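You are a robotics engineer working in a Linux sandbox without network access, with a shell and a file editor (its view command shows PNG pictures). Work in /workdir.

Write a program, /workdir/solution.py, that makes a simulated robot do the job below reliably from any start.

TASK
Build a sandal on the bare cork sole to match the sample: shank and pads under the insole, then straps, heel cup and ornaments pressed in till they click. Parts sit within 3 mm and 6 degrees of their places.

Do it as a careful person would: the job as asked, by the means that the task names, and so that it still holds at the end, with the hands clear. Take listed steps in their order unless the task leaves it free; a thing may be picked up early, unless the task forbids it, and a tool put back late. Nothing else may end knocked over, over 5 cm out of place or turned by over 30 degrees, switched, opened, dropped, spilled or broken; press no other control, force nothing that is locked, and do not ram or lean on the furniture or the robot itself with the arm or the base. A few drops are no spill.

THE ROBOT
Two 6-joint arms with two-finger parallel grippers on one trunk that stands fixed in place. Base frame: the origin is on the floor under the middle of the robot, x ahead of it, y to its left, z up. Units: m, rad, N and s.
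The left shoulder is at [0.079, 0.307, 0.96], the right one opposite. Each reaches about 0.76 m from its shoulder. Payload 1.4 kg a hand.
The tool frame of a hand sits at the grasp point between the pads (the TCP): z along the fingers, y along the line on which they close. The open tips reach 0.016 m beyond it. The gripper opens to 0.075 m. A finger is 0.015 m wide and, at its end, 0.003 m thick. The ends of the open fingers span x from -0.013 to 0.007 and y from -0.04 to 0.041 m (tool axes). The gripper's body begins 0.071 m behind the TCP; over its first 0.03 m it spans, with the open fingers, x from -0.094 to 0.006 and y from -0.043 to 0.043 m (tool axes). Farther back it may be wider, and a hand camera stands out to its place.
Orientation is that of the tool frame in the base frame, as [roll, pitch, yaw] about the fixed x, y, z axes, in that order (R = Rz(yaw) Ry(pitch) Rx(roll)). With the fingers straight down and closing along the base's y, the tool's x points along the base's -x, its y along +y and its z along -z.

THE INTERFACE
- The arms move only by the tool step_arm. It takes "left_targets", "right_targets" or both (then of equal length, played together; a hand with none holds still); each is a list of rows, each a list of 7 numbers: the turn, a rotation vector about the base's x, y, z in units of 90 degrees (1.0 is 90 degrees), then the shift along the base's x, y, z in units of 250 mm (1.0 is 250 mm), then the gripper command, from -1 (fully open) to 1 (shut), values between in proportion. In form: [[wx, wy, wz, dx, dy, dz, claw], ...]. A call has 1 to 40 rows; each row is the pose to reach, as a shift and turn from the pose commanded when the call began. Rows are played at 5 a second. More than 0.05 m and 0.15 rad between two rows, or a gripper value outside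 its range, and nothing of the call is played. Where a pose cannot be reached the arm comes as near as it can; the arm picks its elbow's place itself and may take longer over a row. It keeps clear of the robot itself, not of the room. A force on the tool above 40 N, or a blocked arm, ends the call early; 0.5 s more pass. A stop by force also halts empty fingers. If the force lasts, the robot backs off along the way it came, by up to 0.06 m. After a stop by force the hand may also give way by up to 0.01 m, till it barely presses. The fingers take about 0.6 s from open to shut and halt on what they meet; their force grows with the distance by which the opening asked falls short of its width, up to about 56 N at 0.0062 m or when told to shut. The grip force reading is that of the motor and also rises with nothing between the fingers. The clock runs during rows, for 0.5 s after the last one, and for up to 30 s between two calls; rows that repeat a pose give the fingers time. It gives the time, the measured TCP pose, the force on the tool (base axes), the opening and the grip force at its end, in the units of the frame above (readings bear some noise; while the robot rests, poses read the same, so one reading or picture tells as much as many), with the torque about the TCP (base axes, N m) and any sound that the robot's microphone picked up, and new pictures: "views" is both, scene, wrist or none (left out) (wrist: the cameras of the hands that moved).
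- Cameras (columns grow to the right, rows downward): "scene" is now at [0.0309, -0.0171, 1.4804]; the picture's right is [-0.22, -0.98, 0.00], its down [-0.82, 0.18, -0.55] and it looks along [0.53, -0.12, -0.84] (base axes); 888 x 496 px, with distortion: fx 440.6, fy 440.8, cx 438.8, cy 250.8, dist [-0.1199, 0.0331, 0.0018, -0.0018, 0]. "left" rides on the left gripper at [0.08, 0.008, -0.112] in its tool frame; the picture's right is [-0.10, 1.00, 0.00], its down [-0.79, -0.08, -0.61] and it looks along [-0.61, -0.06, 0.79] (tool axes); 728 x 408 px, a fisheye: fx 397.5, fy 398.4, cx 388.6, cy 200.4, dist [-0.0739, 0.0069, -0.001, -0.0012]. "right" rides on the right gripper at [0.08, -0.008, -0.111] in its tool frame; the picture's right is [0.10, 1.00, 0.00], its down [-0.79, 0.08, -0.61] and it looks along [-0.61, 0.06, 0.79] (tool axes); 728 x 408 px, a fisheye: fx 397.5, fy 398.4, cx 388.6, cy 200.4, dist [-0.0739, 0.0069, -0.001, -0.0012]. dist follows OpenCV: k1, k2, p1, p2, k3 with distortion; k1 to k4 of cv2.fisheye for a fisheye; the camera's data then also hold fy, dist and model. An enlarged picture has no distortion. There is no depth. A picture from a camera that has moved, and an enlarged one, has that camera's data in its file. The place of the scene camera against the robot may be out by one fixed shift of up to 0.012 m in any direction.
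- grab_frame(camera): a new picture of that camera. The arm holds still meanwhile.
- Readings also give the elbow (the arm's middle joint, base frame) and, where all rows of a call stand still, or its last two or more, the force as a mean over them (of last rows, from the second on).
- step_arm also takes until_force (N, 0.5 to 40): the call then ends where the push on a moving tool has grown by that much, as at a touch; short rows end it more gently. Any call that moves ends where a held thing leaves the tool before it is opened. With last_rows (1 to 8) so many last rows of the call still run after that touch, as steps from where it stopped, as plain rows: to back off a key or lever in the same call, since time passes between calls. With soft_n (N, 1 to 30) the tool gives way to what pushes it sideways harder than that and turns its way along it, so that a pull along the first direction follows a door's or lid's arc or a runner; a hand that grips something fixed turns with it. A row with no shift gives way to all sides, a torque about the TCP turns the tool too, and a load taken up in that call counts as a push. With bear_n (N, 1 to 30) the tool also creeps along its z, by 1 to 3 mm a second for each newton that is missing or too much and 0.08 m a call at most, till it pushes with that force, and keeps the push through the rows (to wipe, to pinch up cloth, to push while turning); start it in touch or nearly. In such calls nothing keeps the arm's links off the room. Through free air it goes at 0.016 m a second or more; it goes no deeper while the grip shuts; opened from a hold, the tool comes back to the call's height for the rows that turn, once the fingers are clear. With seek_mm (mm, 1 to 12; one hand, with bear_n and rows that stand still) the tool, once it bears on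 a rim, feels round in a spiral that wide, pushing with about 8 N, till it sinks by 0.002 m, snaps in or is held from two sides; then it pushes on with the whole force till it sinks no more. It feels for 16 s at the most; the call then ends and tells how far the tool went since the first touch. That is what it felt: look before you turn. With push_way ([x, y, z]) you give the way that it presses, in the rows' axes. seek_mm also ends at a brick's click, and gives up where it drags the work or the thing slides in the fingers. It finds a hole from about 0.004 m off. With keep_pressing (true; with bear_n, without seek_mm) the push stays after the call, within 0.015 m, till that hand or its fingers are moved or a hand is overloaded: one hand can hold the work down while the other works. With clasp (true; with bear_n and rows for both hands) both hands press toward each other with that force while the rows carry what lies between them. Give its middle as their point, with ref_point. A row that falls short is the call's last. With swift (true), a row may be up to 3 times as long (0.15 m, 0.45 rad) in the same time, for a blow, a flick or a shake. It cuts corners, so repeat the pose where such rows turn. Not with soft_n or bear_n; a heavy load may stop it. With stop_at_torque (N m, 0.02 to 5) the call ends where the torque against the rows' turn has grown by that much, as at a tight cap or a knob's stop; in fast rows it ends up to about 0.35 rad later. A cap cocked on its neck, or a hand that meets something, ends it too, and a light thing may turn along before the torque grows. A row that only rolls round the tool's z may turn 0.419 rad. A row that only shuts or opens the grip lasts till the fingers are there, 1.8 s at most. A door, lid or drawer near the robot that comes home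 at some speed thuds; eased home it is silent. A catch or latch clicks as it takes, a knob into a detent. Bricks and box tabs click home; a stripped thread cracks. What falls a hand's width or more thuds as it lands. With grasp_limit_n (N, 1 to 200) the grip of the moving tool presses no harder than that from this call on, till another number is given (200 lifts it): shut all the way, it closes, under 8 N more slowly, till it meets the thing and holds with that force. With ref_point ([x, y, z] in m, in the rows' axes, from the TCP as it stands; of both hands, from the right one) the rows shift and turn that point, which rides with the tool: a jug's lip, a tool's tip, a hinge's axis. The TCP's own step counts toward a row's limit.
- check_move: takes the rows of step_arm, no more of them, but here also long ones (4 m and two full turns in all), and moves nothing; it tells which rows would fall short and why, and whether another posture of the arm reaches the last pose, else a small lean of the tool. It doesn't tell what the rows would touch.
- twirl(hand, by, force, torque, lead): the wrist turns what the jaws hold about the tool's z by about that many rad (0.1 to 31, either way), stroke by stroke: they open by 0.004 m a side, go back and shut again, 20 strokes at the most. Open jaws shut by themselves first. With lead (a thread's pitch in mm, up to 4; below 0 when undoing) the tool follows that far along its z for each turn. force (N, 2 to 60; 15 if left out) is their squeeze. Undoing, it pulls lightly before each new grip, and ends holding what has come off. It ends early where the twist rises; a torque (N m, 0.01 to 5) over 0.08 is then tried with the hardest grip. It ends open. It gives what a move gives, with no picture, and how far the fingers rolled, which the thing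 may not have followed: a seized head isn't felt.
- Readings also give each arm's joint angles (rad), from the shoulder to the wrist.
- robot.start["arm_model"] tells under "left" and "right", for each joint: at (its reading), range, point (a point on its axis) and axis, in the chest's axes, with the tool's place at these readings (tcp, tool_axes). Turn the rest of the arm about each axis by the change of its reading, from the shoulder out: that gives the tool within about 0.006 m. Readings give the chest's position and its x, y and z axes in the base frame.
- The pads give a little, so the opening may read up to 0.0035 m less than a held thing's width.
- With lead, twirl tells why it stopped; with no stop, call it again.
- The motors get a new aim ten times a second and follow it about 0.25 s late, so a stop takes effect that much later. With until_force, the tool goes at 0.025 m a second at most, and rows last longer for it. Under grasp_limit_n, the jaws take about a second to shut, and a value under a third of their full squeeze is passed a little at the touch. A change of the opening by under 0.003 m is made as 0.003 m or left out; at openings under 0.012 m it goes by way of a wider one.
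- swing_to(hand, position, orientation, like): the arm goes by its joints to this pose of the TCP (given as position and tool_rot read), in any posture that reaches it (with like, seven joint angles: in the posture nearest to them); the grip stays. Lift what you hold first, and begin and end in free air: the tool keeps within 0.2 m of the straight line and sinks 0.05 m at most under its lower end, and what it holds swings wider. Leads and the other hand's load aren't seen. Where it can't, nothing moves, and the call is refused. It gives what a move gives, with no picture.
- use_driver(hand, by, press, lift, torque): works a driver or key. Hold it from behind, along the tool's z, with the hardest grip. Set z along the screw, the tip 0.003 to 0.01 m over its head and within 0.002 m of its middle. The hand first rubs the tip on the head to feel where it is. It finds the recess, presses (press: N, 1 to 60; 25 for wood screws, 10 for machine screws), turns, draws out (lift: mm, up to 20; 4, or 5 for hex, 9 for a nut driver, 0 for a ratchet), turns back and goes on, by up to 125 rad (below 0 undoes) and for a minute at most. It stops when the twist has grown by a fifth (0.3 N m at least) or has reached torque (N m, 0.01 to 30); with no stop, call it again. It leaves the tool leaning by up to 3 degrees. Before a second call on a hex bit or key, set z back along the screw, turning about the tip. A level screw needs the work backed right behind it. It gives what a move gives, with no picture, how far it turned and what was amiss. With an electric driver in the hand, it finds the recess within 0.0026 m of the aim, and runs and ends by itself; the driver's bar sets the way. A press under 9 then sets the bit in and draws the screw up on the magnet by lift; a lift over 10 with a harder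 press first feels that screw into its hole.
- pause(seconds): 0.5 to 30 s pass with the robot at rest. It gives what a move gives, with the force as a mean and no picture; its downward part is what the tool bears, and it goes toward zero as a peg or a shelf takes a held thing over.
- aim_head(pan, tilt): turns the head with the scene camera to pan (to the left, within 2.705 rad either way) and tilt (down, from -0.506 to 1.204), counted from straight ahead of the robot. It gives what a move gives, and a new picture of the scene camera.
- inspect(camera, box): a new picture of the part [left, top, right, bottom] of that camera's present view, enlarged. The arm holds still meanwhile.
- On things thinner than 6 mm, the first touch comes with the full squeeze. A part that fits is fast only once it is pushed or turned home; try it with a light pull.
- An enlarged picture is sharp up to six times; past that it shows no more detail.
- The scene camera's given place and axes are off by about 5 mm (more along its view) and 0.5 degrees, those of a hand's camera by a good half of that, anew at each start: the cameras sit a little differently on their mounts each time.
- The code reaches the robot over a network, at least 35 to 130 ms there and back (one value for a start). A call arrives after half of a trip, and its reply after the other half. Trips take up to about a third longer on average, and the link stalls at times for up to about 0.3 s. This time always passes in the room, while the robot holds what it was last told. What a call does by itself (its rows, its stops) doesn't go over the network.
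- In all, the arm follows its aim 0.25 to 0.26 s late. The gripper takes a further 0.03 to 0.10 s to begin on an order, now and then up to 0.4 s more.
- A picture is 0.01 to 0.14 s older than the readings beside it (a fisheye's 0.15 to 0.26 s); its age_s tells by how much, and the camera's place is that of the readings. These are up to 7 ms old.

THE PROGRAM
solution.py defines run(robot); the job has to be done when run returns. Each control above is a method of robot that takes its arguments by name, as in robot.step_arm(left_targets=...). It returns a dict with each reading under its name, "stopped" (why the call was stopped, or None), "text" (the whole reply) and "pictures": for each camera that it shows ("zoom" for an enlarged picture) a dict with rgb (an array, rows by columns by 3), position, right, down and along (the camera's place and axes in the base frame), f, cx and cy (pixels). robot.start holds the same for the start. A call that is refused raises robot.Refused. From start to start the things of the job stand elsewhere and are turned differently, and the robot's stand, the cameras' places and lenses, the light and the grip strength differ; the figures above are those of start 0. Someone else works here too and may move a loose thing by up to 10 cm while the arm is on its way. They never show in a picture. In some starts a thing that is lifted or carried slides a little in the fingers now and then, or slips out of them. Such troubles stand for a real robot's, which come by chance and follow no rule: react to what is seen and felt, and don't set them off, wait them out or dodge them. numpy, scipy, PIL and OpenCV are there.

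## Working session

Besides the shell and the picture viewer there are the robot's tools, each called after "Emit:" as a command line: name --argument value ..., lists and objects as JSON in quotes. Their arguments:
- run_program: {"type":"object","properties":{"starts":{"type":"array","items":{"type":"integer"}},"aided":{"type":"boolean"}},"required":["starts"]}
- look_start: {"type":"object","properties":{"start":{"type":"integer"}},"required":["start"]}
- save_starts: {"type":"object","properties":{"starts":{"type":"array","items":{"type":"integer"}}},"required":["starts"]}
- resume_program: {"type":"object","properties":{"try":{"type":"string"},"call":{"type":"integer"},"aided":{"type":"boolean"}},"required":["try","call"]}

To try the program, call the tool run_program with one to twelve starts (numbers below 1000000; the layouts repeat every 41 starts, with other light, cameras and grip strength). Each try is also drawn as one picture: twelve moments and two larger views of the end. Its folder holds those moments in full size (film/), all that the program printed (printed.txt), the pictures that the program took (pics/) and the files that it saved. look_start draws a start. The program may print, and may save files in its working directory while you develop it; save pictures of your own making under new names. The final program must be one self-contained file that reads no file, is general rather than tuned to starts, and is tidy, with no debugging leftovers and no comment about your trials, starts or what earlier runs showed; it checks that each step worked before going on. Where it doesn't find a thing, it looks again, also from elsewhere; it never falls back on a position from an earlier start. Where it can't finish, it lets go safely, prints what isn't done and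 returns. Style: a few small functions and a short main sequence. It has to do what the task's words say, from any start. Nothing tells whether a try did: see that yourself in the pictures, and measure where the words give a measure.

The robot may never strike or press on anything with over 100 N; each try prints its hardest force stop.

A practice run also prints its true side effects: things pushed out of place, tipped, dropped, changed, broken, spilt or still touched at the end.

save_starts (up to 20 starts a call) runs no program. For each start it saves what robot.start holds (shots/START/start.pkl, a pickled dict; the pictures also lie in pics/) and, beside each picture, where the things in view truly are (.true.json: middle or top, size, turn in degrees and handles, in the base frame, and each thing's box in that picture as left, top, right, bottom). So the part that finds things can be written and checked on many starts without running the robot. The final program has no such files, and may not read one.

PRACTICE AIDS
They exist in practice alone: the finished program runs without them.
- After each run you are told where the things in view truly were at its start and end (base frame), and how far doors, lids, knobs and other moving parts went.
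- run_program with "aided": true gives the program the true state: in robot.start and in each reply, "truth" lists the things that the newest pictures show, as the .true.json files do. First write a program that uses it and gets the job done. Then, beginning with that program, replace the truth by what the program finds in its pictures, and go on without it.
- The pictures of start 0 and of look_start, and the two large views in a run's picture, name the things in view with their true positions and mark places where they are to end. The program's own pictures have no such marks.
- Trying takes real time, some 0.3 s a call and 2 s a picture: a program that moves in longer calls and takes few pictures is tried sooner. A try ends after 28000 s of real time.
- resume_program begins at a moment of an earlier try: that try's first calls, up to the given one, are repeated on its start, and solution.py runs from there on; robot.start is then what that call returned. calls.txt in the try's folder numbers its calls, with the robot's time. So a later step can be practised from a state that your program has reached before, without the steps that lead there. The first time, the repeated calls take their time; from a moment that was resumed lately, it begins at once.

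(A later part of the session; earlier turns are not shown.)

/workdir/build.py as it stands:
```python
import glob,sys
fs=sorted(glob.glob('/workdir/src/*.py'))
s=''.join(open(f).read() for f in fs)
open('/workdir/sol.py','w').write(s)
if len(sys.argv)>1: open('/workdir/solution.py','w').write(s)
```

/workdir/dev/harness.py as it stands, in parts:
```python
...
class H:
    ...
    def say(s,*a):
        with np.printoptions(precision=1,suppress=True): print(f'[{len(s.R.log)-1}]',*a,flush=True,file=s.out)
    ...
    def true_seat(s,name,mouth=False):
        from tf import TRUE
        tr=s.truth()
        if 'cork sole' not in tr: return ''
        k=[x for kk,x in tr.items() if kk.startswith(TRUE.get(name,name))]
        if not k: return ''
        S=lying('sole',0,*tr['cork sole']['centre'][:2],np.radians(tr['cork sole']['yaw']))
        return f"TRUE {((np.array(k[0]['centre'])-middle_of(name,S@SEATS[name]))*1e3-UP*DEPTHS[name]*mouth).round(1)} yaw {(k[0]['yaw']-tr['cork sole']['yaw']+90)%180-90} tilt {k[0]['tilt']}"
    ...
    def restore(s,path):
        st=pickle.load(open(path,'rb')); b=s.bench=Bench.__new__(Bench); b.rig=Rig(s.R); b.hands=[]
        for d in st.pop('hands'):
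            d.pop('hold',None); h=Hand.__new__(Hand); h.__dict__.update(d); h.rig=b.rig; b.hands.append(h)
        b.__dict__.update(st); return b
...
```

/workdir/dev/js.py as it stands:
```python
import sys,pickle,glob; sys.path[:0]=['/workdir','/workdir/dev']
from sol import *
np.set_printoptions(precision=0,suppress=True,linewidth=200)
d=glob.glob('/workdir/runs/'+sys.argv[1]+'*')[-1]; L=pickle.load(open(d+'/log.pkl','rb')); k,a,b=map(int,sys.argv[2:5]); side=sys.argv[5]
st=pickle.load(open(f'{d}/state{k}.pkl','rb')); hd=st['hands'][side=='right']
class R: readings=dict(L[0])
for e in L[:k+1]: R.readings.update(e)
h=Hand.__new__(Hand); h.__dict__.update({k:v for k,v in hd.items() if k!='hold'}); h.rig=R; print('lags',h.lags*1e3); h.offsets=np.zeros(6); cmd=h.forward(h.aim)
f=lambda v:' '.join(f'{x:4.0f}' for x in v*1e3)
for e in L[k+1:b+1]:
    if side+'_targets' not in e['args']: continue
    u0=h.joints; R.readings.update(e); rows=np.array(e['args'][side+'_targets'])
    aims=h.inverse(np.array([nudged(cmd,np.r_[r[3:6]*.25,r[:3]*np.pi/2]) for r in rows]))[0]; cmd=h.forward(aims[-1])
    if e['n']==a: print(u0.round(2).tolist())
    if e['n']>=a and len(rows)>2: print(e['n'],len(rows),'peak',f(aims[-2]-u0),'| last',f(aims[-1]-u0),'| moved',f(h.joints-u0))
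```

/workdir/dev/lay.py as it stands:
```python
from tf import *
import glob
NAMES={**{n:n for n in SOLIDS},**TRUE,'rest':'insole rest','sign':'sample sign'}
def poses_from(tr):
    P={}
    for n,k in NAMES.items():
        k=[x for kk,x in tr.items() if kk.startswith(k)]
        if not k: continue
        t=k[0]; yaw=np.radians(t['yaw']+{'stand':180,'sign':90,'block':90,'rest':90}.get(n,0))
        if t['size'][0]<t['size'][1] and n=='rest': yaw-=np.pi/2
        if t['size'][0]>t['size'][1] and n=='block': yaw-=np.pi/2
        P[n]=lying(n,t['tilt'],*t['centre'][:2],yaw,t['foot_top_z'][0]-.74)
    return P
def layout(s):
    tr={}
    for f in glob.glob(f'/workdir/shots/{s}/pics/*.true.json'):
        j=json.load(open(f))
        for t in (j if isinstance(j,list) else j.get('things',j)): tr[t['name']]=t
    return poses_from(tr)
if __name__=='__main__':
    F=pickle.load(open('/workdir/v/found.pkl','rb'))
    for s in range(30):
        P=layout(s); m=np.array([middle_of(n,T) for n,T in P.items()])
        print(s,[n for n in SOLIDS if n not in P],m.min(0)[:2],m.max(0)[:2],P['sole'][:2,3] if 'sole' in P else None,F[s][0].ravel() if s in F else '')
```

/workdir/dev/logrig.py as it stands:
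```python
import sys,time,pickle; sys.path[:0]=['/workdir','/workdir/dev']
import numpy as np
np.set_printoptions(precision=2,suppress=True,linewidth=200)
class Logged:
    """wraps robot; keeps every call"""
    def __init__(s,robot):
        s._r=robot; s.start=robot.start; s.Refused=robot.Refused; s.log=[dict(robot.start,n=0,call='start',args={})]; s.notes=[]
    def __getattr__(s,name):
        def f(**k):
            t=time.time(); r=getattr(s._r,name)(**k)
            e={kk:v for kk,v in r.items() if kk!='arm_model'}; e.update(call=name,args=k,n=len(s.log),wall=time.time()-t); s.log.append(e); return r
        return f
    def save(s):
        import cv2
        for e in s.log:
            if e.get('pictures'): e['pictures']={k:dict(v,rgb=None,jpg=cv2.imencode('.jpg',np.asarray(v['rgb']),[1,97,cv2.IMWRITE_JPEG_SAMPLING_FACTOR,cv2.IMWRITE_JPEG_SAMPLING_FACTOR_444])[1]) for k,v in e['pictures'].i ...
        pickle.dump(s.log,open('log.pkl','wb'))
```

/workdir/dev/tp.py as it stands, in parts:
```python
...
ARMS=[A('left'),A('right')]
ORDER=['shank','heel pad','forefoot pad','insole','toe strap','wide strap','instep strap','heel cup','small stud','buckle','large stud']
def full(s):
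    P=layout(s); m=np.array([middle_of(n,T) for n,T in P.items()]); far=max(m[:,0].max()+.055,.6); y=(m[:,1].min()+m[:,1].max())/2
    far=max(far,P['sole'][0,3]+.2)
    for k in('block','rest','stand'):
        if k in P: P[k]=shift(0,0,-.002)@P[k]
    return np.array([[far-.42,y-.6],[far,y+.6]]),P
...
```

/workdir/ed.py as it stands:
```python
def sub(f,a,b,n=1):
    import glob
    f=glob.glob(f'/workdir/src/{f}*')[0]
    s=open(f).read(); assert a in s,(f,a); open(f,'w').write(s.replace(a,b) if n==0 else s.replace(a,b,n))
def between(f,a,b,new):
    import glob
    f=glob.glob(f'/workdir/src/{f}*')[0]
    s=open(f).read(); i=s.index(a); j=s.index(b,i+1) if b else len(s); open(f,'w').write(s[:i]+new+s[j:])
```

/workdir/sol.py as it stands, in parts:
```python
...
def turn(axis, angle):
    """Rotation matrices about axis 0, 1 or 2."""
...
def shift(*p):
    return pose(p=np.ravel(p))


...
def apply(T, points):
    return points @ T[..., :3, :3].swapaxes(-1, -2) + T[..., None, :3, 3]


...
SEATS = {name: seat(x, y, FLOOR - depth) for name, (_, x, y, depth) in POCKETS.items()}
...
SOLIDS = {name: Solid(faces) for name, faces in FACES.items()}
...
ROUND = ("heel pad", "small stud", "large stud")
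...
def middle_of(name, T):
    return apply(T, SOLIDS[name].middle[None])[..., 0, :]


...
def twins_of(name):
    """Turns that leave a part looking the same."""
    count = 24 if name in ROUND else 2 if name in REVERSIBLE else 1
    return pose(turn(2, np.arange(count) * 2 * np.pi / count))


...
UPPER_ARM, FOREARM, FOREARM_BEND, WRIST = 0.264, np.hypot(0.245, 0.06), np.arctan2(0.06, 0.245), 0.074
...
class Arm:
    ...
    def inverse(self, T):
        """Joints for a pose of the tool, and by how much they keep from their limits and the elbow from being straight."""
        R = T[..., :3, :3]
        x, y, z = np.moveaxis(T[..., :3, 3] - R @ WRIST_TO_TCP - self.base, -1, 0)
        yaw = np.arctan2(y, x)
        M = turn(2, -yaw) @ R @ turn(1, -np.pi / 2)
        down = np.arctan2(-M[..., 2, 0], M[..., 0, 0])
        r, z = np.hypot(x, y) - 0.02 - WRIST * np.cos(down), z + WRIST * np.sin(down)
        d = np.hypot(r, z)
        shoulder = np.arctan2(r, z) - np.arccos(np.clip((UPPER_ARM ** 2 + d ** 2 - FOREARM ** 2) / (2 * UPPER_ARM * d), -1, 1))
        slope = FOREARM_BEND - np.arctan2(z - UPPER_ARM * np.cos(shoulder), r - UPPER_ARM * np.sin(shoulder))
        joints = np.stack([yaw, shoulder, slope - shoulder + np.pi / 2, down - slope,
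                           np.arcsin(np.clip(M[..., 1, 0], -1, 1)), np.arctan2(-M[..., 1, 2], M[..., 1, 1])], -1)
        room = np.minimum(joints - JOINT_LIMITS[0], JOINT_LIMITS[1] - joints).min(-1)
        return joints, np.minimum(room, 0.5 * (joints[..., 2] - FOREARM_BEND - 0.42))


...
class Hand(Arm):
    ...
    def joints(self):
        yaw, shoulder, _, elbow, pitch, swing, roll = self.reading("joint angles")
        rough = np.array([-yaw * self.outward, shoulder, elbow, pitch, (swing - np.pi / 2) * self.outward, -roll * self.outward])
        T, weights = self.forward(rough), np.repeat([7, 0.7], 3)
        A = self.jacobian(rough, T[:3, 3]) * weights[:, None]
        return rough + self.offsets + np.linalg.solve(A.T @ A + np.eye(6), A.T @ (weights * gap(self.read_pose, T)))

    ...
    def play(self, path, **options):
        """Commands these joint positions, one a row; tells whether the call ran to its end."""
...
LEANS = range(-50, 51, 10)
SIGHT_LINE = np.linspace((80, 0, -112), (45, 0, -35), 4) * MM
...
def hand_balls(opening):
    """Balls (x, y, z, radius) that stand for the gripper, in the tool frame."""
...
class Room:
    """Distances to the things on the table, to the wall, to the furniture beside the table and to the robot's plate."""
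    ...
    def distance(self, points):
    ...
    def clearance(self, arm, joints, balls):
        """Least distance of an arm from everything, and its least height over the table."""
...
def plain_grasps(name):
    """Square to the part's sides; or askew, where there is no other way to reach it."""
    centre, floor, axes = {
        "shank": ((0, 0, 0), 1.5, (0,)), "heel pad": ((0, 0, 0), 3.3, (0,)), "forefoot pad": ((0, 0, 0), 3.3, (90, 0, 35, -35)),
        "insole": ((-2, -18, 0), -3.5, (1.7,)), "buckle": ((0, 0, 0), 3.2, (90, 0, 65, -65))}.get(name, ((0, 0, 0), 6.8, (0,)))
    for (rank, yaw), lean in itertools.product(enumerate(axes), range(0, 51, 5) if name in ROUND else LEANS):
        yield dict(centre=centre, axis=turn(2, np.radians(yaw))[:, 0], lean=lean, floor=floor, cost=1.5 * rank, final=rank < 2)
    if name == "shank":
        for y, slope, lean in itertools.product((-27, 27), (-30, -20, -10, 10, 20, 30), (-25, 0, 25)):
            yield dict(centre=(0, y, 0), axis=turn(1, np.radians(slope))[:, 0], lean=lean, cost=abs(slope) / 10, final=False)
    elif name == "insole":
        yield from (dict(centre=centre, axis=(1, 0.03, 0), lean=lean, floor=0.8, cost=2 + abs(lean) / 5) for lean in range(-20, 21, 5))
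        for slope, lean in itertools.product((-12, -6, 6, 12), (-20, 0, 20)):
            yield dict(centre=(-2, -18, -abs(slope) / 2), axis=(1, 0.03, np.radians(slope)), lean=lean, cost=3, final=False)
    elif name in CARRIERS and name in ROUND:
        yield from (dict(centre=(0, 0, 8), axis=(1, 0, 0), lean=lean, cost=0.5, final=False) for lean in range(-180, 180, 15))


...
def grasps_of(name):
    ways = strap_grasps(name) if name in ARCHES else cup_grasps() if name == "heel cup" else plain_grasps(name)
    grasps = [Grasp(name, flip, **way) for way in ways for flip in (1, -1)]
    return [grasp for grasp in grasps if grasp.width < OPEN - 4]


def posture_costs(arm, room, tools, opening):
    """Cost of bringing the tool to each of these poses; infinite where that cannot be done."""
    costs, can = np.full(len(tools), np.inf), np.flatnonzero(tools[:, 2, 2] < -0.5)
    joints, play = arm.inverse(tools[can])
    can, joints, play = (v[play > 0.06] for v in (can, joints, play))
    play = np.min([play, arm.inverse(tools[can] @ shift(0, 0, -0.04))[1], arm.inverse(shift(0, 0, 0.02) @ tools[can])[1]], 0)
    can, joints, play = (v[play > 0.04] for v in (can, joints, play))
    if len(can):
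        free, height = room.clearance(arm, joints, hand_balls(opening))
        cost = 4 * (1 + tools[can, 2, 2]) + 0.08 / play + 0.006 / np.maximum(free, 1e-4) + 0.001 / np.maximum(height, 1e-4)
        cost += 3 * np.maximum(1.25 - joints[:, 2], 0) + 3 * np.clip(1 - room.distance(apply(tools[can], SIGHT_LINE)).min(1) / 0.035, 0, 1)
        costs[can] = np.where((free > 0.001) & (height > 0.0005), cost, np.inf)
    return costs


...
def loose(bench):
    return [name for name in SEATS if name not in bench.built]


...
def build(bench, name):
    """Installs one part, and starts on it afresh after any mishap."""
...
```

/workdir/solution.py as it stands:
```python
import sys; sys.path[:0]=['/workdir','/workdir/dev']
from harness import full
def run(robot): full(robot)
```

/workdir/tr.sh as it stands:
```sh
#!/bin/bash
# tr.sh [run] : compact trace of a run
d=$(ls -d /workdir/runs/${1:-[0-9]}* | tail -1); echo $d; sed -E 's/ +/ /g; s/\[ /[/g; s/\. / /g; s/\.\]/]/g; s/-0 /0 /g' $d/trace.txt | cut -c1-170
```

```bash
cd /workdir/dev && cat > tp3.py <<'E'
from tp import *
np.set_printoptions(precision=3,suppress=True)
for s,n in((17,'heel pad'),(27,'shank'),(27,'buckle')):
    tab,P=full(s); T=P[n]; print(s,n,T[:3,3],np.degrees(np.arctan2(T[1,0],T[0,0])),tab.ravel(),P['sole'][:2,3])
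    room=Room(tab,[(SOLIDS[k],X) for k,X in P.items() if k!=n]); R=[]
    for a in ARMS:
        for g in grasps_of(n):
            tools=T@twins_of(n)@g.T; j,play=a.inverse(tools)
            p2=np.min([play,a.inverse(tools@shift(0,0,-.04))[1],a.inverse(shift(0,0,.02)@tools)[1]],0)
            free,h=room.clearance(a,j,hand_balls(g.opening))
            for k in range(len(tools)): R.append((min(p2[k]-.04,(free[k]-.001)*10),a.side,round(np.degrees(np.arccos(-tools[k,2,2]))),round(play[k],2),round(p2[k],2),round(free[k],3),round(h[k],3),j[k].round(2),g.final))
    for r in sorted(R,key=lambda r:-r[0])[:4]: print('  ',*r[1:])
d=[]
for s in range(30):
    tab,P=full(s)
    for n in ORDER:
        if n in P: m=middle_of(n,P[n]); d.append((round(min(np.hypot(*(m-a.base)[:2]) for a in ARMS),3),s,n,m[:2].round(2).tolist()))
d.sort(); print(d[:6]); print(d[-8:])
E
python3 tp3.py | sed 's/np.float64//g'
```

```text
17 heel pad [0.179 0.298 0.74 ] -18.0 [ 0.18  -0.555  0.6    0.644] [0.381 0.194]
   left 30 0.66 0.66 -0.002 0.003 [ 0.37  0.58  2.39  0.66 -0.18 -0.32] True
   left 35 0.72 0.63 -0.003 0.003 [-0.46  0.66  2.34  0.72  0.21  0.31] True
   left 35 0.76 0.59 -0.003 0.003 [-0.32  0.68  2.28  0.77  0.15  0.21] True
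   left 35 0.73 0.56 -0.003 0.003 [-0.18  0.7   2.24  0.81  0.08  0.11] True
27 shank [0.665 0.427 0.752] 156.0 [ 0.365 -0.537  0.785  0.663] [0.515 0.22 ]
   left 38 0.33 0.32 0.034 -0.001 [ 0.21  1.03  1.32  0.13  0.08 -1.04] False
   left 38 0.33 0.32 0.034 -0.001 [ 0.21  1.03  1.32  0.13  0.08 -1.04] False
   left 32 0.19 0.18 0.035 0.0 [ 0.18  1.13  1.04  0.45  0.18 -1.  ] False
   left 32 0.19 0.18 0.035 0.0 [ 0.18  1.13  1.04  0.45  0.18 -1.  ] False
27 buckle [ 0.73  -0.157  0.759] 174.0 [ 0.365 -0.537  0.785  0.663] [0.515 0.22 ]
   right 50 0.04 0.03 0.03 0.022 [ 0.19  1.31  0.74  0.22  0.11 -0.09] False
   right 50 0.04 0.03 0.03 0.022 [ 0.19  1.31  0.74  0.22  0.11 -0.09] False
   right 50 -0.03 -0.03 0.04 0.022 [ 0.27  1.37  0.61  0.32 -0.28  0.25] True
   right 50 -0.03 -0.03 0.04 0.022 [ 0.27  1.37  0.61  0.32 -0.28  0.25] True
[((0.119), 17, 'heel pad', [0.18, 0.3]), ((0.142), 16, 'instep strap', [0.2, -0.34]), ((0.165), 17, 'instep strap', [0.2, -0.21]), ((0.173), 15, 'small stud', [0.23, -0.28]), ((0.186), 13, 'toe strap', [0.24, -0.27]), ((0.19), 15, 'toe strap', [0.23, -0.39])]
[((0.592), 3, 'forefoot pad', [0.65, 0.32]), ((0.593), 20, 'heel pad', [0.62, 0.51]), ((0.604), 29, 'buckle', [0.66, -0.3]), ((0.618), 27, 'shank', [0.66, 0.43]), ((0.619), 9, 'heel pad', [0.68, 0.28]), ((0.64), 0, 'heel pad', [0.7, 0.25]), ((0.651), 0, 'buckle', [0.67, -0.52]), ((0.685), 27, 'buckle', [0.73, -0.16])]
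```

```bash
cd /workdir && python3 - <<'E'
from ed import *
sub('50','0.5 * (joints[..., 2] - FOREARM_BEND - 0.42))','joints[..., 2] - FOREARM_BEND - 0.27)')
sub('60','''        cost += 3 * np.maximum(1.25 - joints[:, 2], 0) + 3 * np.clip(1 - room''','''        cost += np.interp(joints[:, 2], (0.5, 0.9, 1.25), (6, 1, 0)) + 3 * np.clip(1 - room''')
sub('60','range(0, 51, 5) if name in ROUND else LEANS','range(0, 56, 5) if name in ROUND else (-57, *LEANS, 57)')
sub('60','dict(centre=(0, y, 0), axis=turn(1','dict(centre=(0, y, 1), axis=turn(1')
E
python3 build.py; cd dev; cat > tp3.py <<'E'
from tp import *
np.set_printoptions(precision=3,suppress=True)
s,n=17,'heel pad'
tab,P=full(s); T=P[n]; print({k:middle_of(k,X)[:2] for k,X in P.items() if np.linalg.norm(middle_of(k,X)-T[:3,3])<.2})
room=Room(tab,[(SOLIDS[k],X) for k,X in P.items() if k!=n]); a=ARMS[0]
for g in grasps_of(n)[8:]:
    tools=T@twins_of(n)@g.T; j,play=a.inverse(tools); B=hand_balls(g.opening); free,h=room.clearance(a,j,B); k=np.argmax(np.where(play>.06,free,-1))
    c=apply(tools[k],B[:,:3]); i=(room.distance(c)-B[:,3]).argmin(); print(round(np.degrees(np.arccos(-tools[k,2,2]))),play[k].round(2),free[k].round(3),B[i]*1e3,c[i])
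E
python3 tp3.py
```

```text
{'heel pad': array([0.179, 0.298]), 'insole': array([0.263, 0.375]), 'rest': array([0.263, 0.376])}
20 0.5 -0.011 [  85.    0. -115.   23.] [0.155 0.325 0.899]
20 0.08 -0.02 [ -44.    0. -115.   38.] [0.18  0.296 0.885]
25 0.52 -0.007 [  0.  38. -75.  12.] [0.167 0.35  0.83 ]
25 0.13 -0.02 [ -44.    0. -115.   38.] [0.18  0.312 0.885]
30 0.66 -0.002 [  85.    0. -115.   23.] [0.172 0.292 0.904]
30 0.12 -0.026 [ -44.    0. -115.   38.] [0.174 0.323 0.884]
35 0.72 -0.003 [-37.3    27.367 -20.      1.8  ] [0.232 0.28  0.757]
35 0.09 -0.029 [ -44.    0. -115.   38.] [0.171 0.335 0.881]
40 0.74 -0.003 [-49.687  28.153 -33.5     2.475] [0.245 0.266 0.755]
40 0.09 -0.04 [ -44.    0. -115.   38.] [0.157 0.341 0.878]
45 0.66 -0.003 [-49.687  28.153 -33.5     2.475] [0.245 0.266 0.749]
45 0.06 -0.04 [ -44.    0. -115.   38.] [0.147 0.248 0.873]
50 0.58 -0.003 [-49.687  28.153 -33.5     2.475] [0.245 0.267 0.744]
50 -0.3 -0.04 [ -44.    0. -115.   38.] [0.157 0.232 0.868]
55 0.58 -0.005 [  6.334 -46.417 -52.5     3.425] [0.16  0.232 0.795]
55 -0.44 -0.042 [ -44.    0. -115.   38.] [0.154 0.222 0.861]
```

```bash
cd /workdir && python3 - <<'E'
from ed import *
sub('60','''0.006 / np.maximum(free, 1e-4) + 0.001''','''0.006 / np.maximum(free, 2e-4) - 5000 * np.minimum(free, 0) + 0.001''')
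sub('60','''        cost = 4 * (1 + tools[can, 2, 2]) + 0.08 / play + 0.006 / np.maximum(free, 2e-4) - 5000 * np.minimum(free, 0) + 0.001 / np.maximum(height, 1e-4)
        cost += np.interp(joints[:, 2], (0.5, 0.9, 1.25), (6, 1, 0)) + 3 * np.clip(1 - room.distance(apply(tools[can], SIGHT_LINE)).min(1) / 0.035, 0, 1)
        costs[can] = np.where((free > 0.001) & (height > 0.0005), cost, np.inf)
''','''        cramped = 0.006 / np.maximum(free, 2e-4) - 5000 * np.minimum(free, 0) + 0.001 / np.maximum(height, 1e-4)
        strained = 4 * (1 + tools[can, 2, 2]) + 0.08 / play + np.interp(joints[:, 2], (0.5, 0.9, 1.25), (6, 1, 0))
        blinkered = 3 * np.clip(1 - room.distance(apply(tools[can], SIGHT_LINE)).min(1) / 0.035, 0, 1)
        costs[can] = np.where((free > -0.004) & (height > 0.0005), cramped + strained + blinkered, np.inf)
''')
E
python3 build.py; cd dev; (python3 tp.py $(seq 0 2 29) > /tmp/a.txt 2>&1 &  python3 tp.py $(seq 1 2 29) > /tmp/b.txt 2>&1; wait); sort -n /tmp/a.txt /tmp/b.txt | sed 's/ | /|/g' | awk '$1==0 || $1==17 || $1==27 || /FAIL|LOOP|rror/' | cut -c1-260
```

```text
0 15 s shan l30>30,r40>40|heel l50>50|fore l40>40,r20>20|inso r40>40|toe  r15>15,r51>40,r20>20|wide l47>38,r30>30|inst r3>3,r43>41,r30>30|heel r45>45,r30>30|smal r25>25|buck r50>50|larg r35>35
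17 14 s shan l0>0|heel l30>30|fore l30>30|inso l0>0|toe  r51>40,l0>0|wide r1>1,r47>38,l0>0|inst r30>54,l0>0|heel r30>30,r45>45,l0>0|smal l20>20|buck r40>40|larg l0>0
27 10 s shan l50>50|heel l25>25|fore l30>30|inso l10>10|toe  l1>1,l51>40,l10>10|wide r1>1,l47>38,l0>0|inst r43>41,l20>20|heel r45>45,l30>30|smal r50>50|buck r50>50,l0>0|larg l35>35
```

```bash
cd /workdir && sed -n '1,6p;426,428p' runs/043_start2/calls.txt | cut -c1-120; cat > dev/res.py <<'E'
import sys
run,n=sys.argv[1:3]; body=sys.argv[3] if len(sys.argv)>3 else 'for name in loose(b): build(b,name)'
open('/workdir/solution.py','w').write(f'''import sys; sys.path[:0]=['/workdir','/workdir/dev']
from harness import *
def run(robot):
    h=H(robot)
    try:
        b=h.restore('/workdir/runs/{run}/state{n}.pkl')
        {body}
    except Trouble as t: print('STOP',t)
    finally:
        for n in SEATS: h.say('END',n,h.true_seat(n))
        h.R.save()
''')
E
cat > full.sh <<'E'
cd /workdir; python3 build.py; cat > solution.py <<'F'
import sys; sys.path[:0]=['/workdir','/workdir/dev']
from harness import full
def run(robot): full(robot)
F
E
chmod +x full.sh; python3 dev/res.py 043_start2 424
```

```text
1 0.8 s swing_to
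2 1.6 s swing_to
3 6.2 s step_arm
4 7.6 s step_arm
5 12.3 s step_arm
6 13.1 s step_arm
426 783.2 s step_arm
427 787.5 s step_arm
428 787.6 s inspect
```

Emit:
resume_program --try "043_start2" --call 424 --aided true

```text
start 2: the program ran to its end; ended at 1057 s after 178 calls; force stops 0; side effects: none; picture: runs/044_start2/film.png
truly, at the start (base frame, m): cork sole middle [0.478, -0.024, 0.757], turned 179.0 degrees; shoe shank middle [0.438, 0.174, 0.755], turned -159.0 degrees; heel pad middle [0.45, 0.319, 0.744], turned 146.0 degrees; forefoot pad middle [0.529, 0.254, 0.744], turned 40.0 degrees; leather insole middle [0.325, 0.26, 0.756], turned -180.0 degrees; heel cup middle [0.606, -0.389, 0.763], turned -66.0 degrees; toe strap middle [0.359, -0.134, 0.749], turned -34.0 degrees; wide strap middle [0.354, 0.066, 0.757], turned -39.0 degrees; instep strap middle [0.413, -0.44, 0.753], turned 21.0 degrees; small dome stud middle [0.468, -0.43, 0.747], turned -154.0 degrees; sandal buckle middle [0.52, -0.277, 0.762], turned 153.0 degrees; large dome stud middle [0.315, -0.318, 0.747], turned -25.0 degrees; shank block middle [0.438, 0.174, 0.746], turned -69.0 degrees; insole rest middle [0.325, 0.262, 0.747], turned -90.0 degrees; ornament stand middle [0.486, -0.26, 0.749], turned -117.0 degrees; finished sandal middle [0.617, -0.002, 0.795], turned 179.0 degrees
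truly, at the end (base frame, m): cork sole middle [0.478, -0.024, 0.757], turned 178.0 degrees; shoe shank middle [0.479, -0.007, 0.768], turned 178.0 degrees; heel pad middle [0.481, 0.065, 0.766], turned -114.0 degrees; leather insole middle [0.478, -0.024, 0.773], turned 179.0 degrees; heel cup middle [0.481, 0.075, 0.793], turned 178.0 degrees; toe strap middle [0.473, -0.098, 0.782], turned -1.0 degrees; wide strap middle [0.478, -0.054, 0.791], turned -2.0 degrees; instep strap middle [0.48, -0.002, 0.802], turned 178.0 degrees; small dome stud middle [0.473, -0.098, 0.803], turned -140.0 degrees; sandal buckle middle [0.479, -0.054, 0.819], turned 178.0 degrees; large dome stud middle [0.315, -0.318, 0.747], turned -25.0 degrees; ornament stand middle [0.486, -0.26, 0.749], turned -117.0 degrees; sample sign middle [0.64, -0.205, 0.765], turned -90.0 degrees; insole rest middle [0.325, 0.262, 0.747], turned -90.0 degrees; finished sandal middle [0.617, -0.002, 0.795], turned 179.0 degrees
large stud: the large stud is not where it was
large stud: the large stud is not where it was
large stud: the large stud is not where it was
large stud: the large stud is not where it was
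large stud: the large stud is not where it was
large stud: the large stud is not where it was
STOP the large stud could not be fitted
```

```bash
cd /workdir; ./tr.sh | grep -E "gripped|touch|down|pressed|BUILT|TROUBLE|unseated|END" | cut -c1-135 | head -60
```

```text
[9] gripped heel cup 67.0 68.13250205314193 26.9
[15] put down [1 0.5 0.3 4.4 1 1.7]
[26] gripped heel cup 61.1 62.45175094236151 26.2
[37] down [-0.3 0.5 -7.6 -0.5 0.5 -0.1] TRUE [-0.3 0.8 -7.6] yaw 0.0 tilt 1
[39] pressed 12 [-0.1 1.2 -0.2 -0.2 0.5 -0.1] [0.4, 0.1, 11.9] 0 TRUE [-0.3 0.8 0.9] yaw 0.0 tilt 0
[40] pressed 19 [-0.8 1.3 -1.8 -0.2 0.6 -0.2] [0.1, -0.3, 18.7] 0 TRUE [-0.3 -0.2 0.9] yaw 0.0 tilt 0
[41] pressed 24 [-1.2 1.3 -3.9 -0.1 0.6 -0.2] [-1.0, 1.2, 21.8] 1 TRUE [-0.3 -0.2 -0.1] yaw 0.0 tilt 0
[45] BUILT heel cup TRUE [-0.3 -0.2 -0.1] yaw 0.0 tilt 0
[53] gripped small stud 12.6 14.00000013051193 29.5
[60] touch [-4.3 -3.9 0 -1.3 -3.9 -0.2] stretch [0.6 0 -0.9] TRUE [-9 -2.9 -0.2] yaw 42.0 tilt 2
[75] down [-0.8 -0.6 -3.8 -0.2 0.4 -0.2] TRUE [0 -0.9 -4.2] yaw 42.0 tilt 3
[77] pressed 12 [-1 -0.5 0.3 -0.4 0.4 -0.2] [0.2, -0.3, 10.5] 0 TRUE [0 -0.9 1.4] yaw 42.0 tilt 3
[78] pressed 19 [-1.3 -1 -1 -0.4 0.2 -0.2] [0.8, 0.1, 17.7] 0 TRUE [0 -0.9 1.4] yaw 42.0 tilt 3
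[79] pressed 24 [-1.4 -1.1 -1.8 -0.4 0.3 -0.2] [1.2, -1.5, 22.7] 1 TRUE [0 0.1 0.4] yaw 42.0 tilt 3
[83] BUILT small stud TRUE [0 0.1 1.4] yaw 43.0 tilt 0
[89] gripped buckle 26.599999999999998 28.08825368061794 29.5
[96] touch [-2.7 -0.5 0 -0.4 0 -0.1] stretch [0.5 0 -0.8] TRUE [-2.6 -5.9 0.2] yaw 0.0 tilt 1
[103] down [-0.7 -0.4 -2.8 -0.2 0.8 0 ] TRUE [-0.6 -0.9 -1.8] yaw 0.0 tilt 1
[105] pressed 12 [-1.4 -0.3 -0.5 0 0.5 0.1] [1.1, 1.5, 12.5] 0 TRUE [-0.6 -0.9 2.1] yaw 0.0 tilt 1
[106] pressed 19 [-2.1 -0.9 -2.1 0 0.6 0 ] [0.3, 0.4, 18.0] 0 TRUE [-0.6 -0.9 1.1] yaw 0.0 tilt 1
[107] pressed 24 [-4.3 -1.7 -5 -0.2 1.2 0.1] [-0.1, -0.3, 22.6] 1 TRUE [-0.6 0.1 1.1] yaw 0.0 tilt 0
[111] BUILT buckle TRUE [0.4 0.1 2.1] yaw 0.0 tilt 0
[113] TROUBLE the large stud is not where it was
[126] TROUBLE the large stud is not where it was
[139] TROUBLE the large stud is not where it was
[152] TROUBLE the large stud is not where it was
[165] TROUBLE the large stud is not where it was
[178] TROUBLE the large stud is not where it was
[178] END shank TRUE [-1.2 -0.1 -0.1] yaw 0.0 tilt 0
[178] END heel pad TRUE [-0.8 -1.4 -0.6] yaw 68.0 tilt 0
[178] END forefoot pad TRUE [0.2 0.1 -0.6] yaw 0.0 tilt 0
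[178] END insole TRUE [0 0 -0.1] yaw 1.0 tilt 0
[178] END toe strap TRUE [0 0.1 -0.2] yaw 1.0 tilt 0
[178] END wide strap TRUE [-0.6 0.1 -0.1] yaw 0.0 tilt 0
[178] END instep strap TRUE [-0.8 0 -0.2] yaw 0.0 tilt 0
[178] END heel cup TRUE [-1.3 -0.2 -0.1] yaw 0.0 tilt 0
[178] END small stud TRUE [0 0.1 1.4] yaw 42.0 tilt 0
[178] END buckle TRUE [0.4 0.1 2.1] yaw 0.0 tilt 0
[178] END large stud TRUE [-165.8 -316 -94.6] yaw -23.0 tilt 0
```

```bash
cd /workdir; wc src/*.py
```

```text
  209  1053  8345 src/10_geom.py
  187  1414  9853 src/20_models.py
  188  1340  9861 src/30_vision.py
  180  1262 10435 src/40_find.py
  175  1079  8811 src/50_arm.py
  273  2259 16728 src/60_plan.py
  192  1209  9770 src/70_bench.py
   95   489  4132 src/80_work.py
  246  1709 12789 src/85_fit.py
   56   162  1789 src/90_main.py
 1801 11976 92513 total
```

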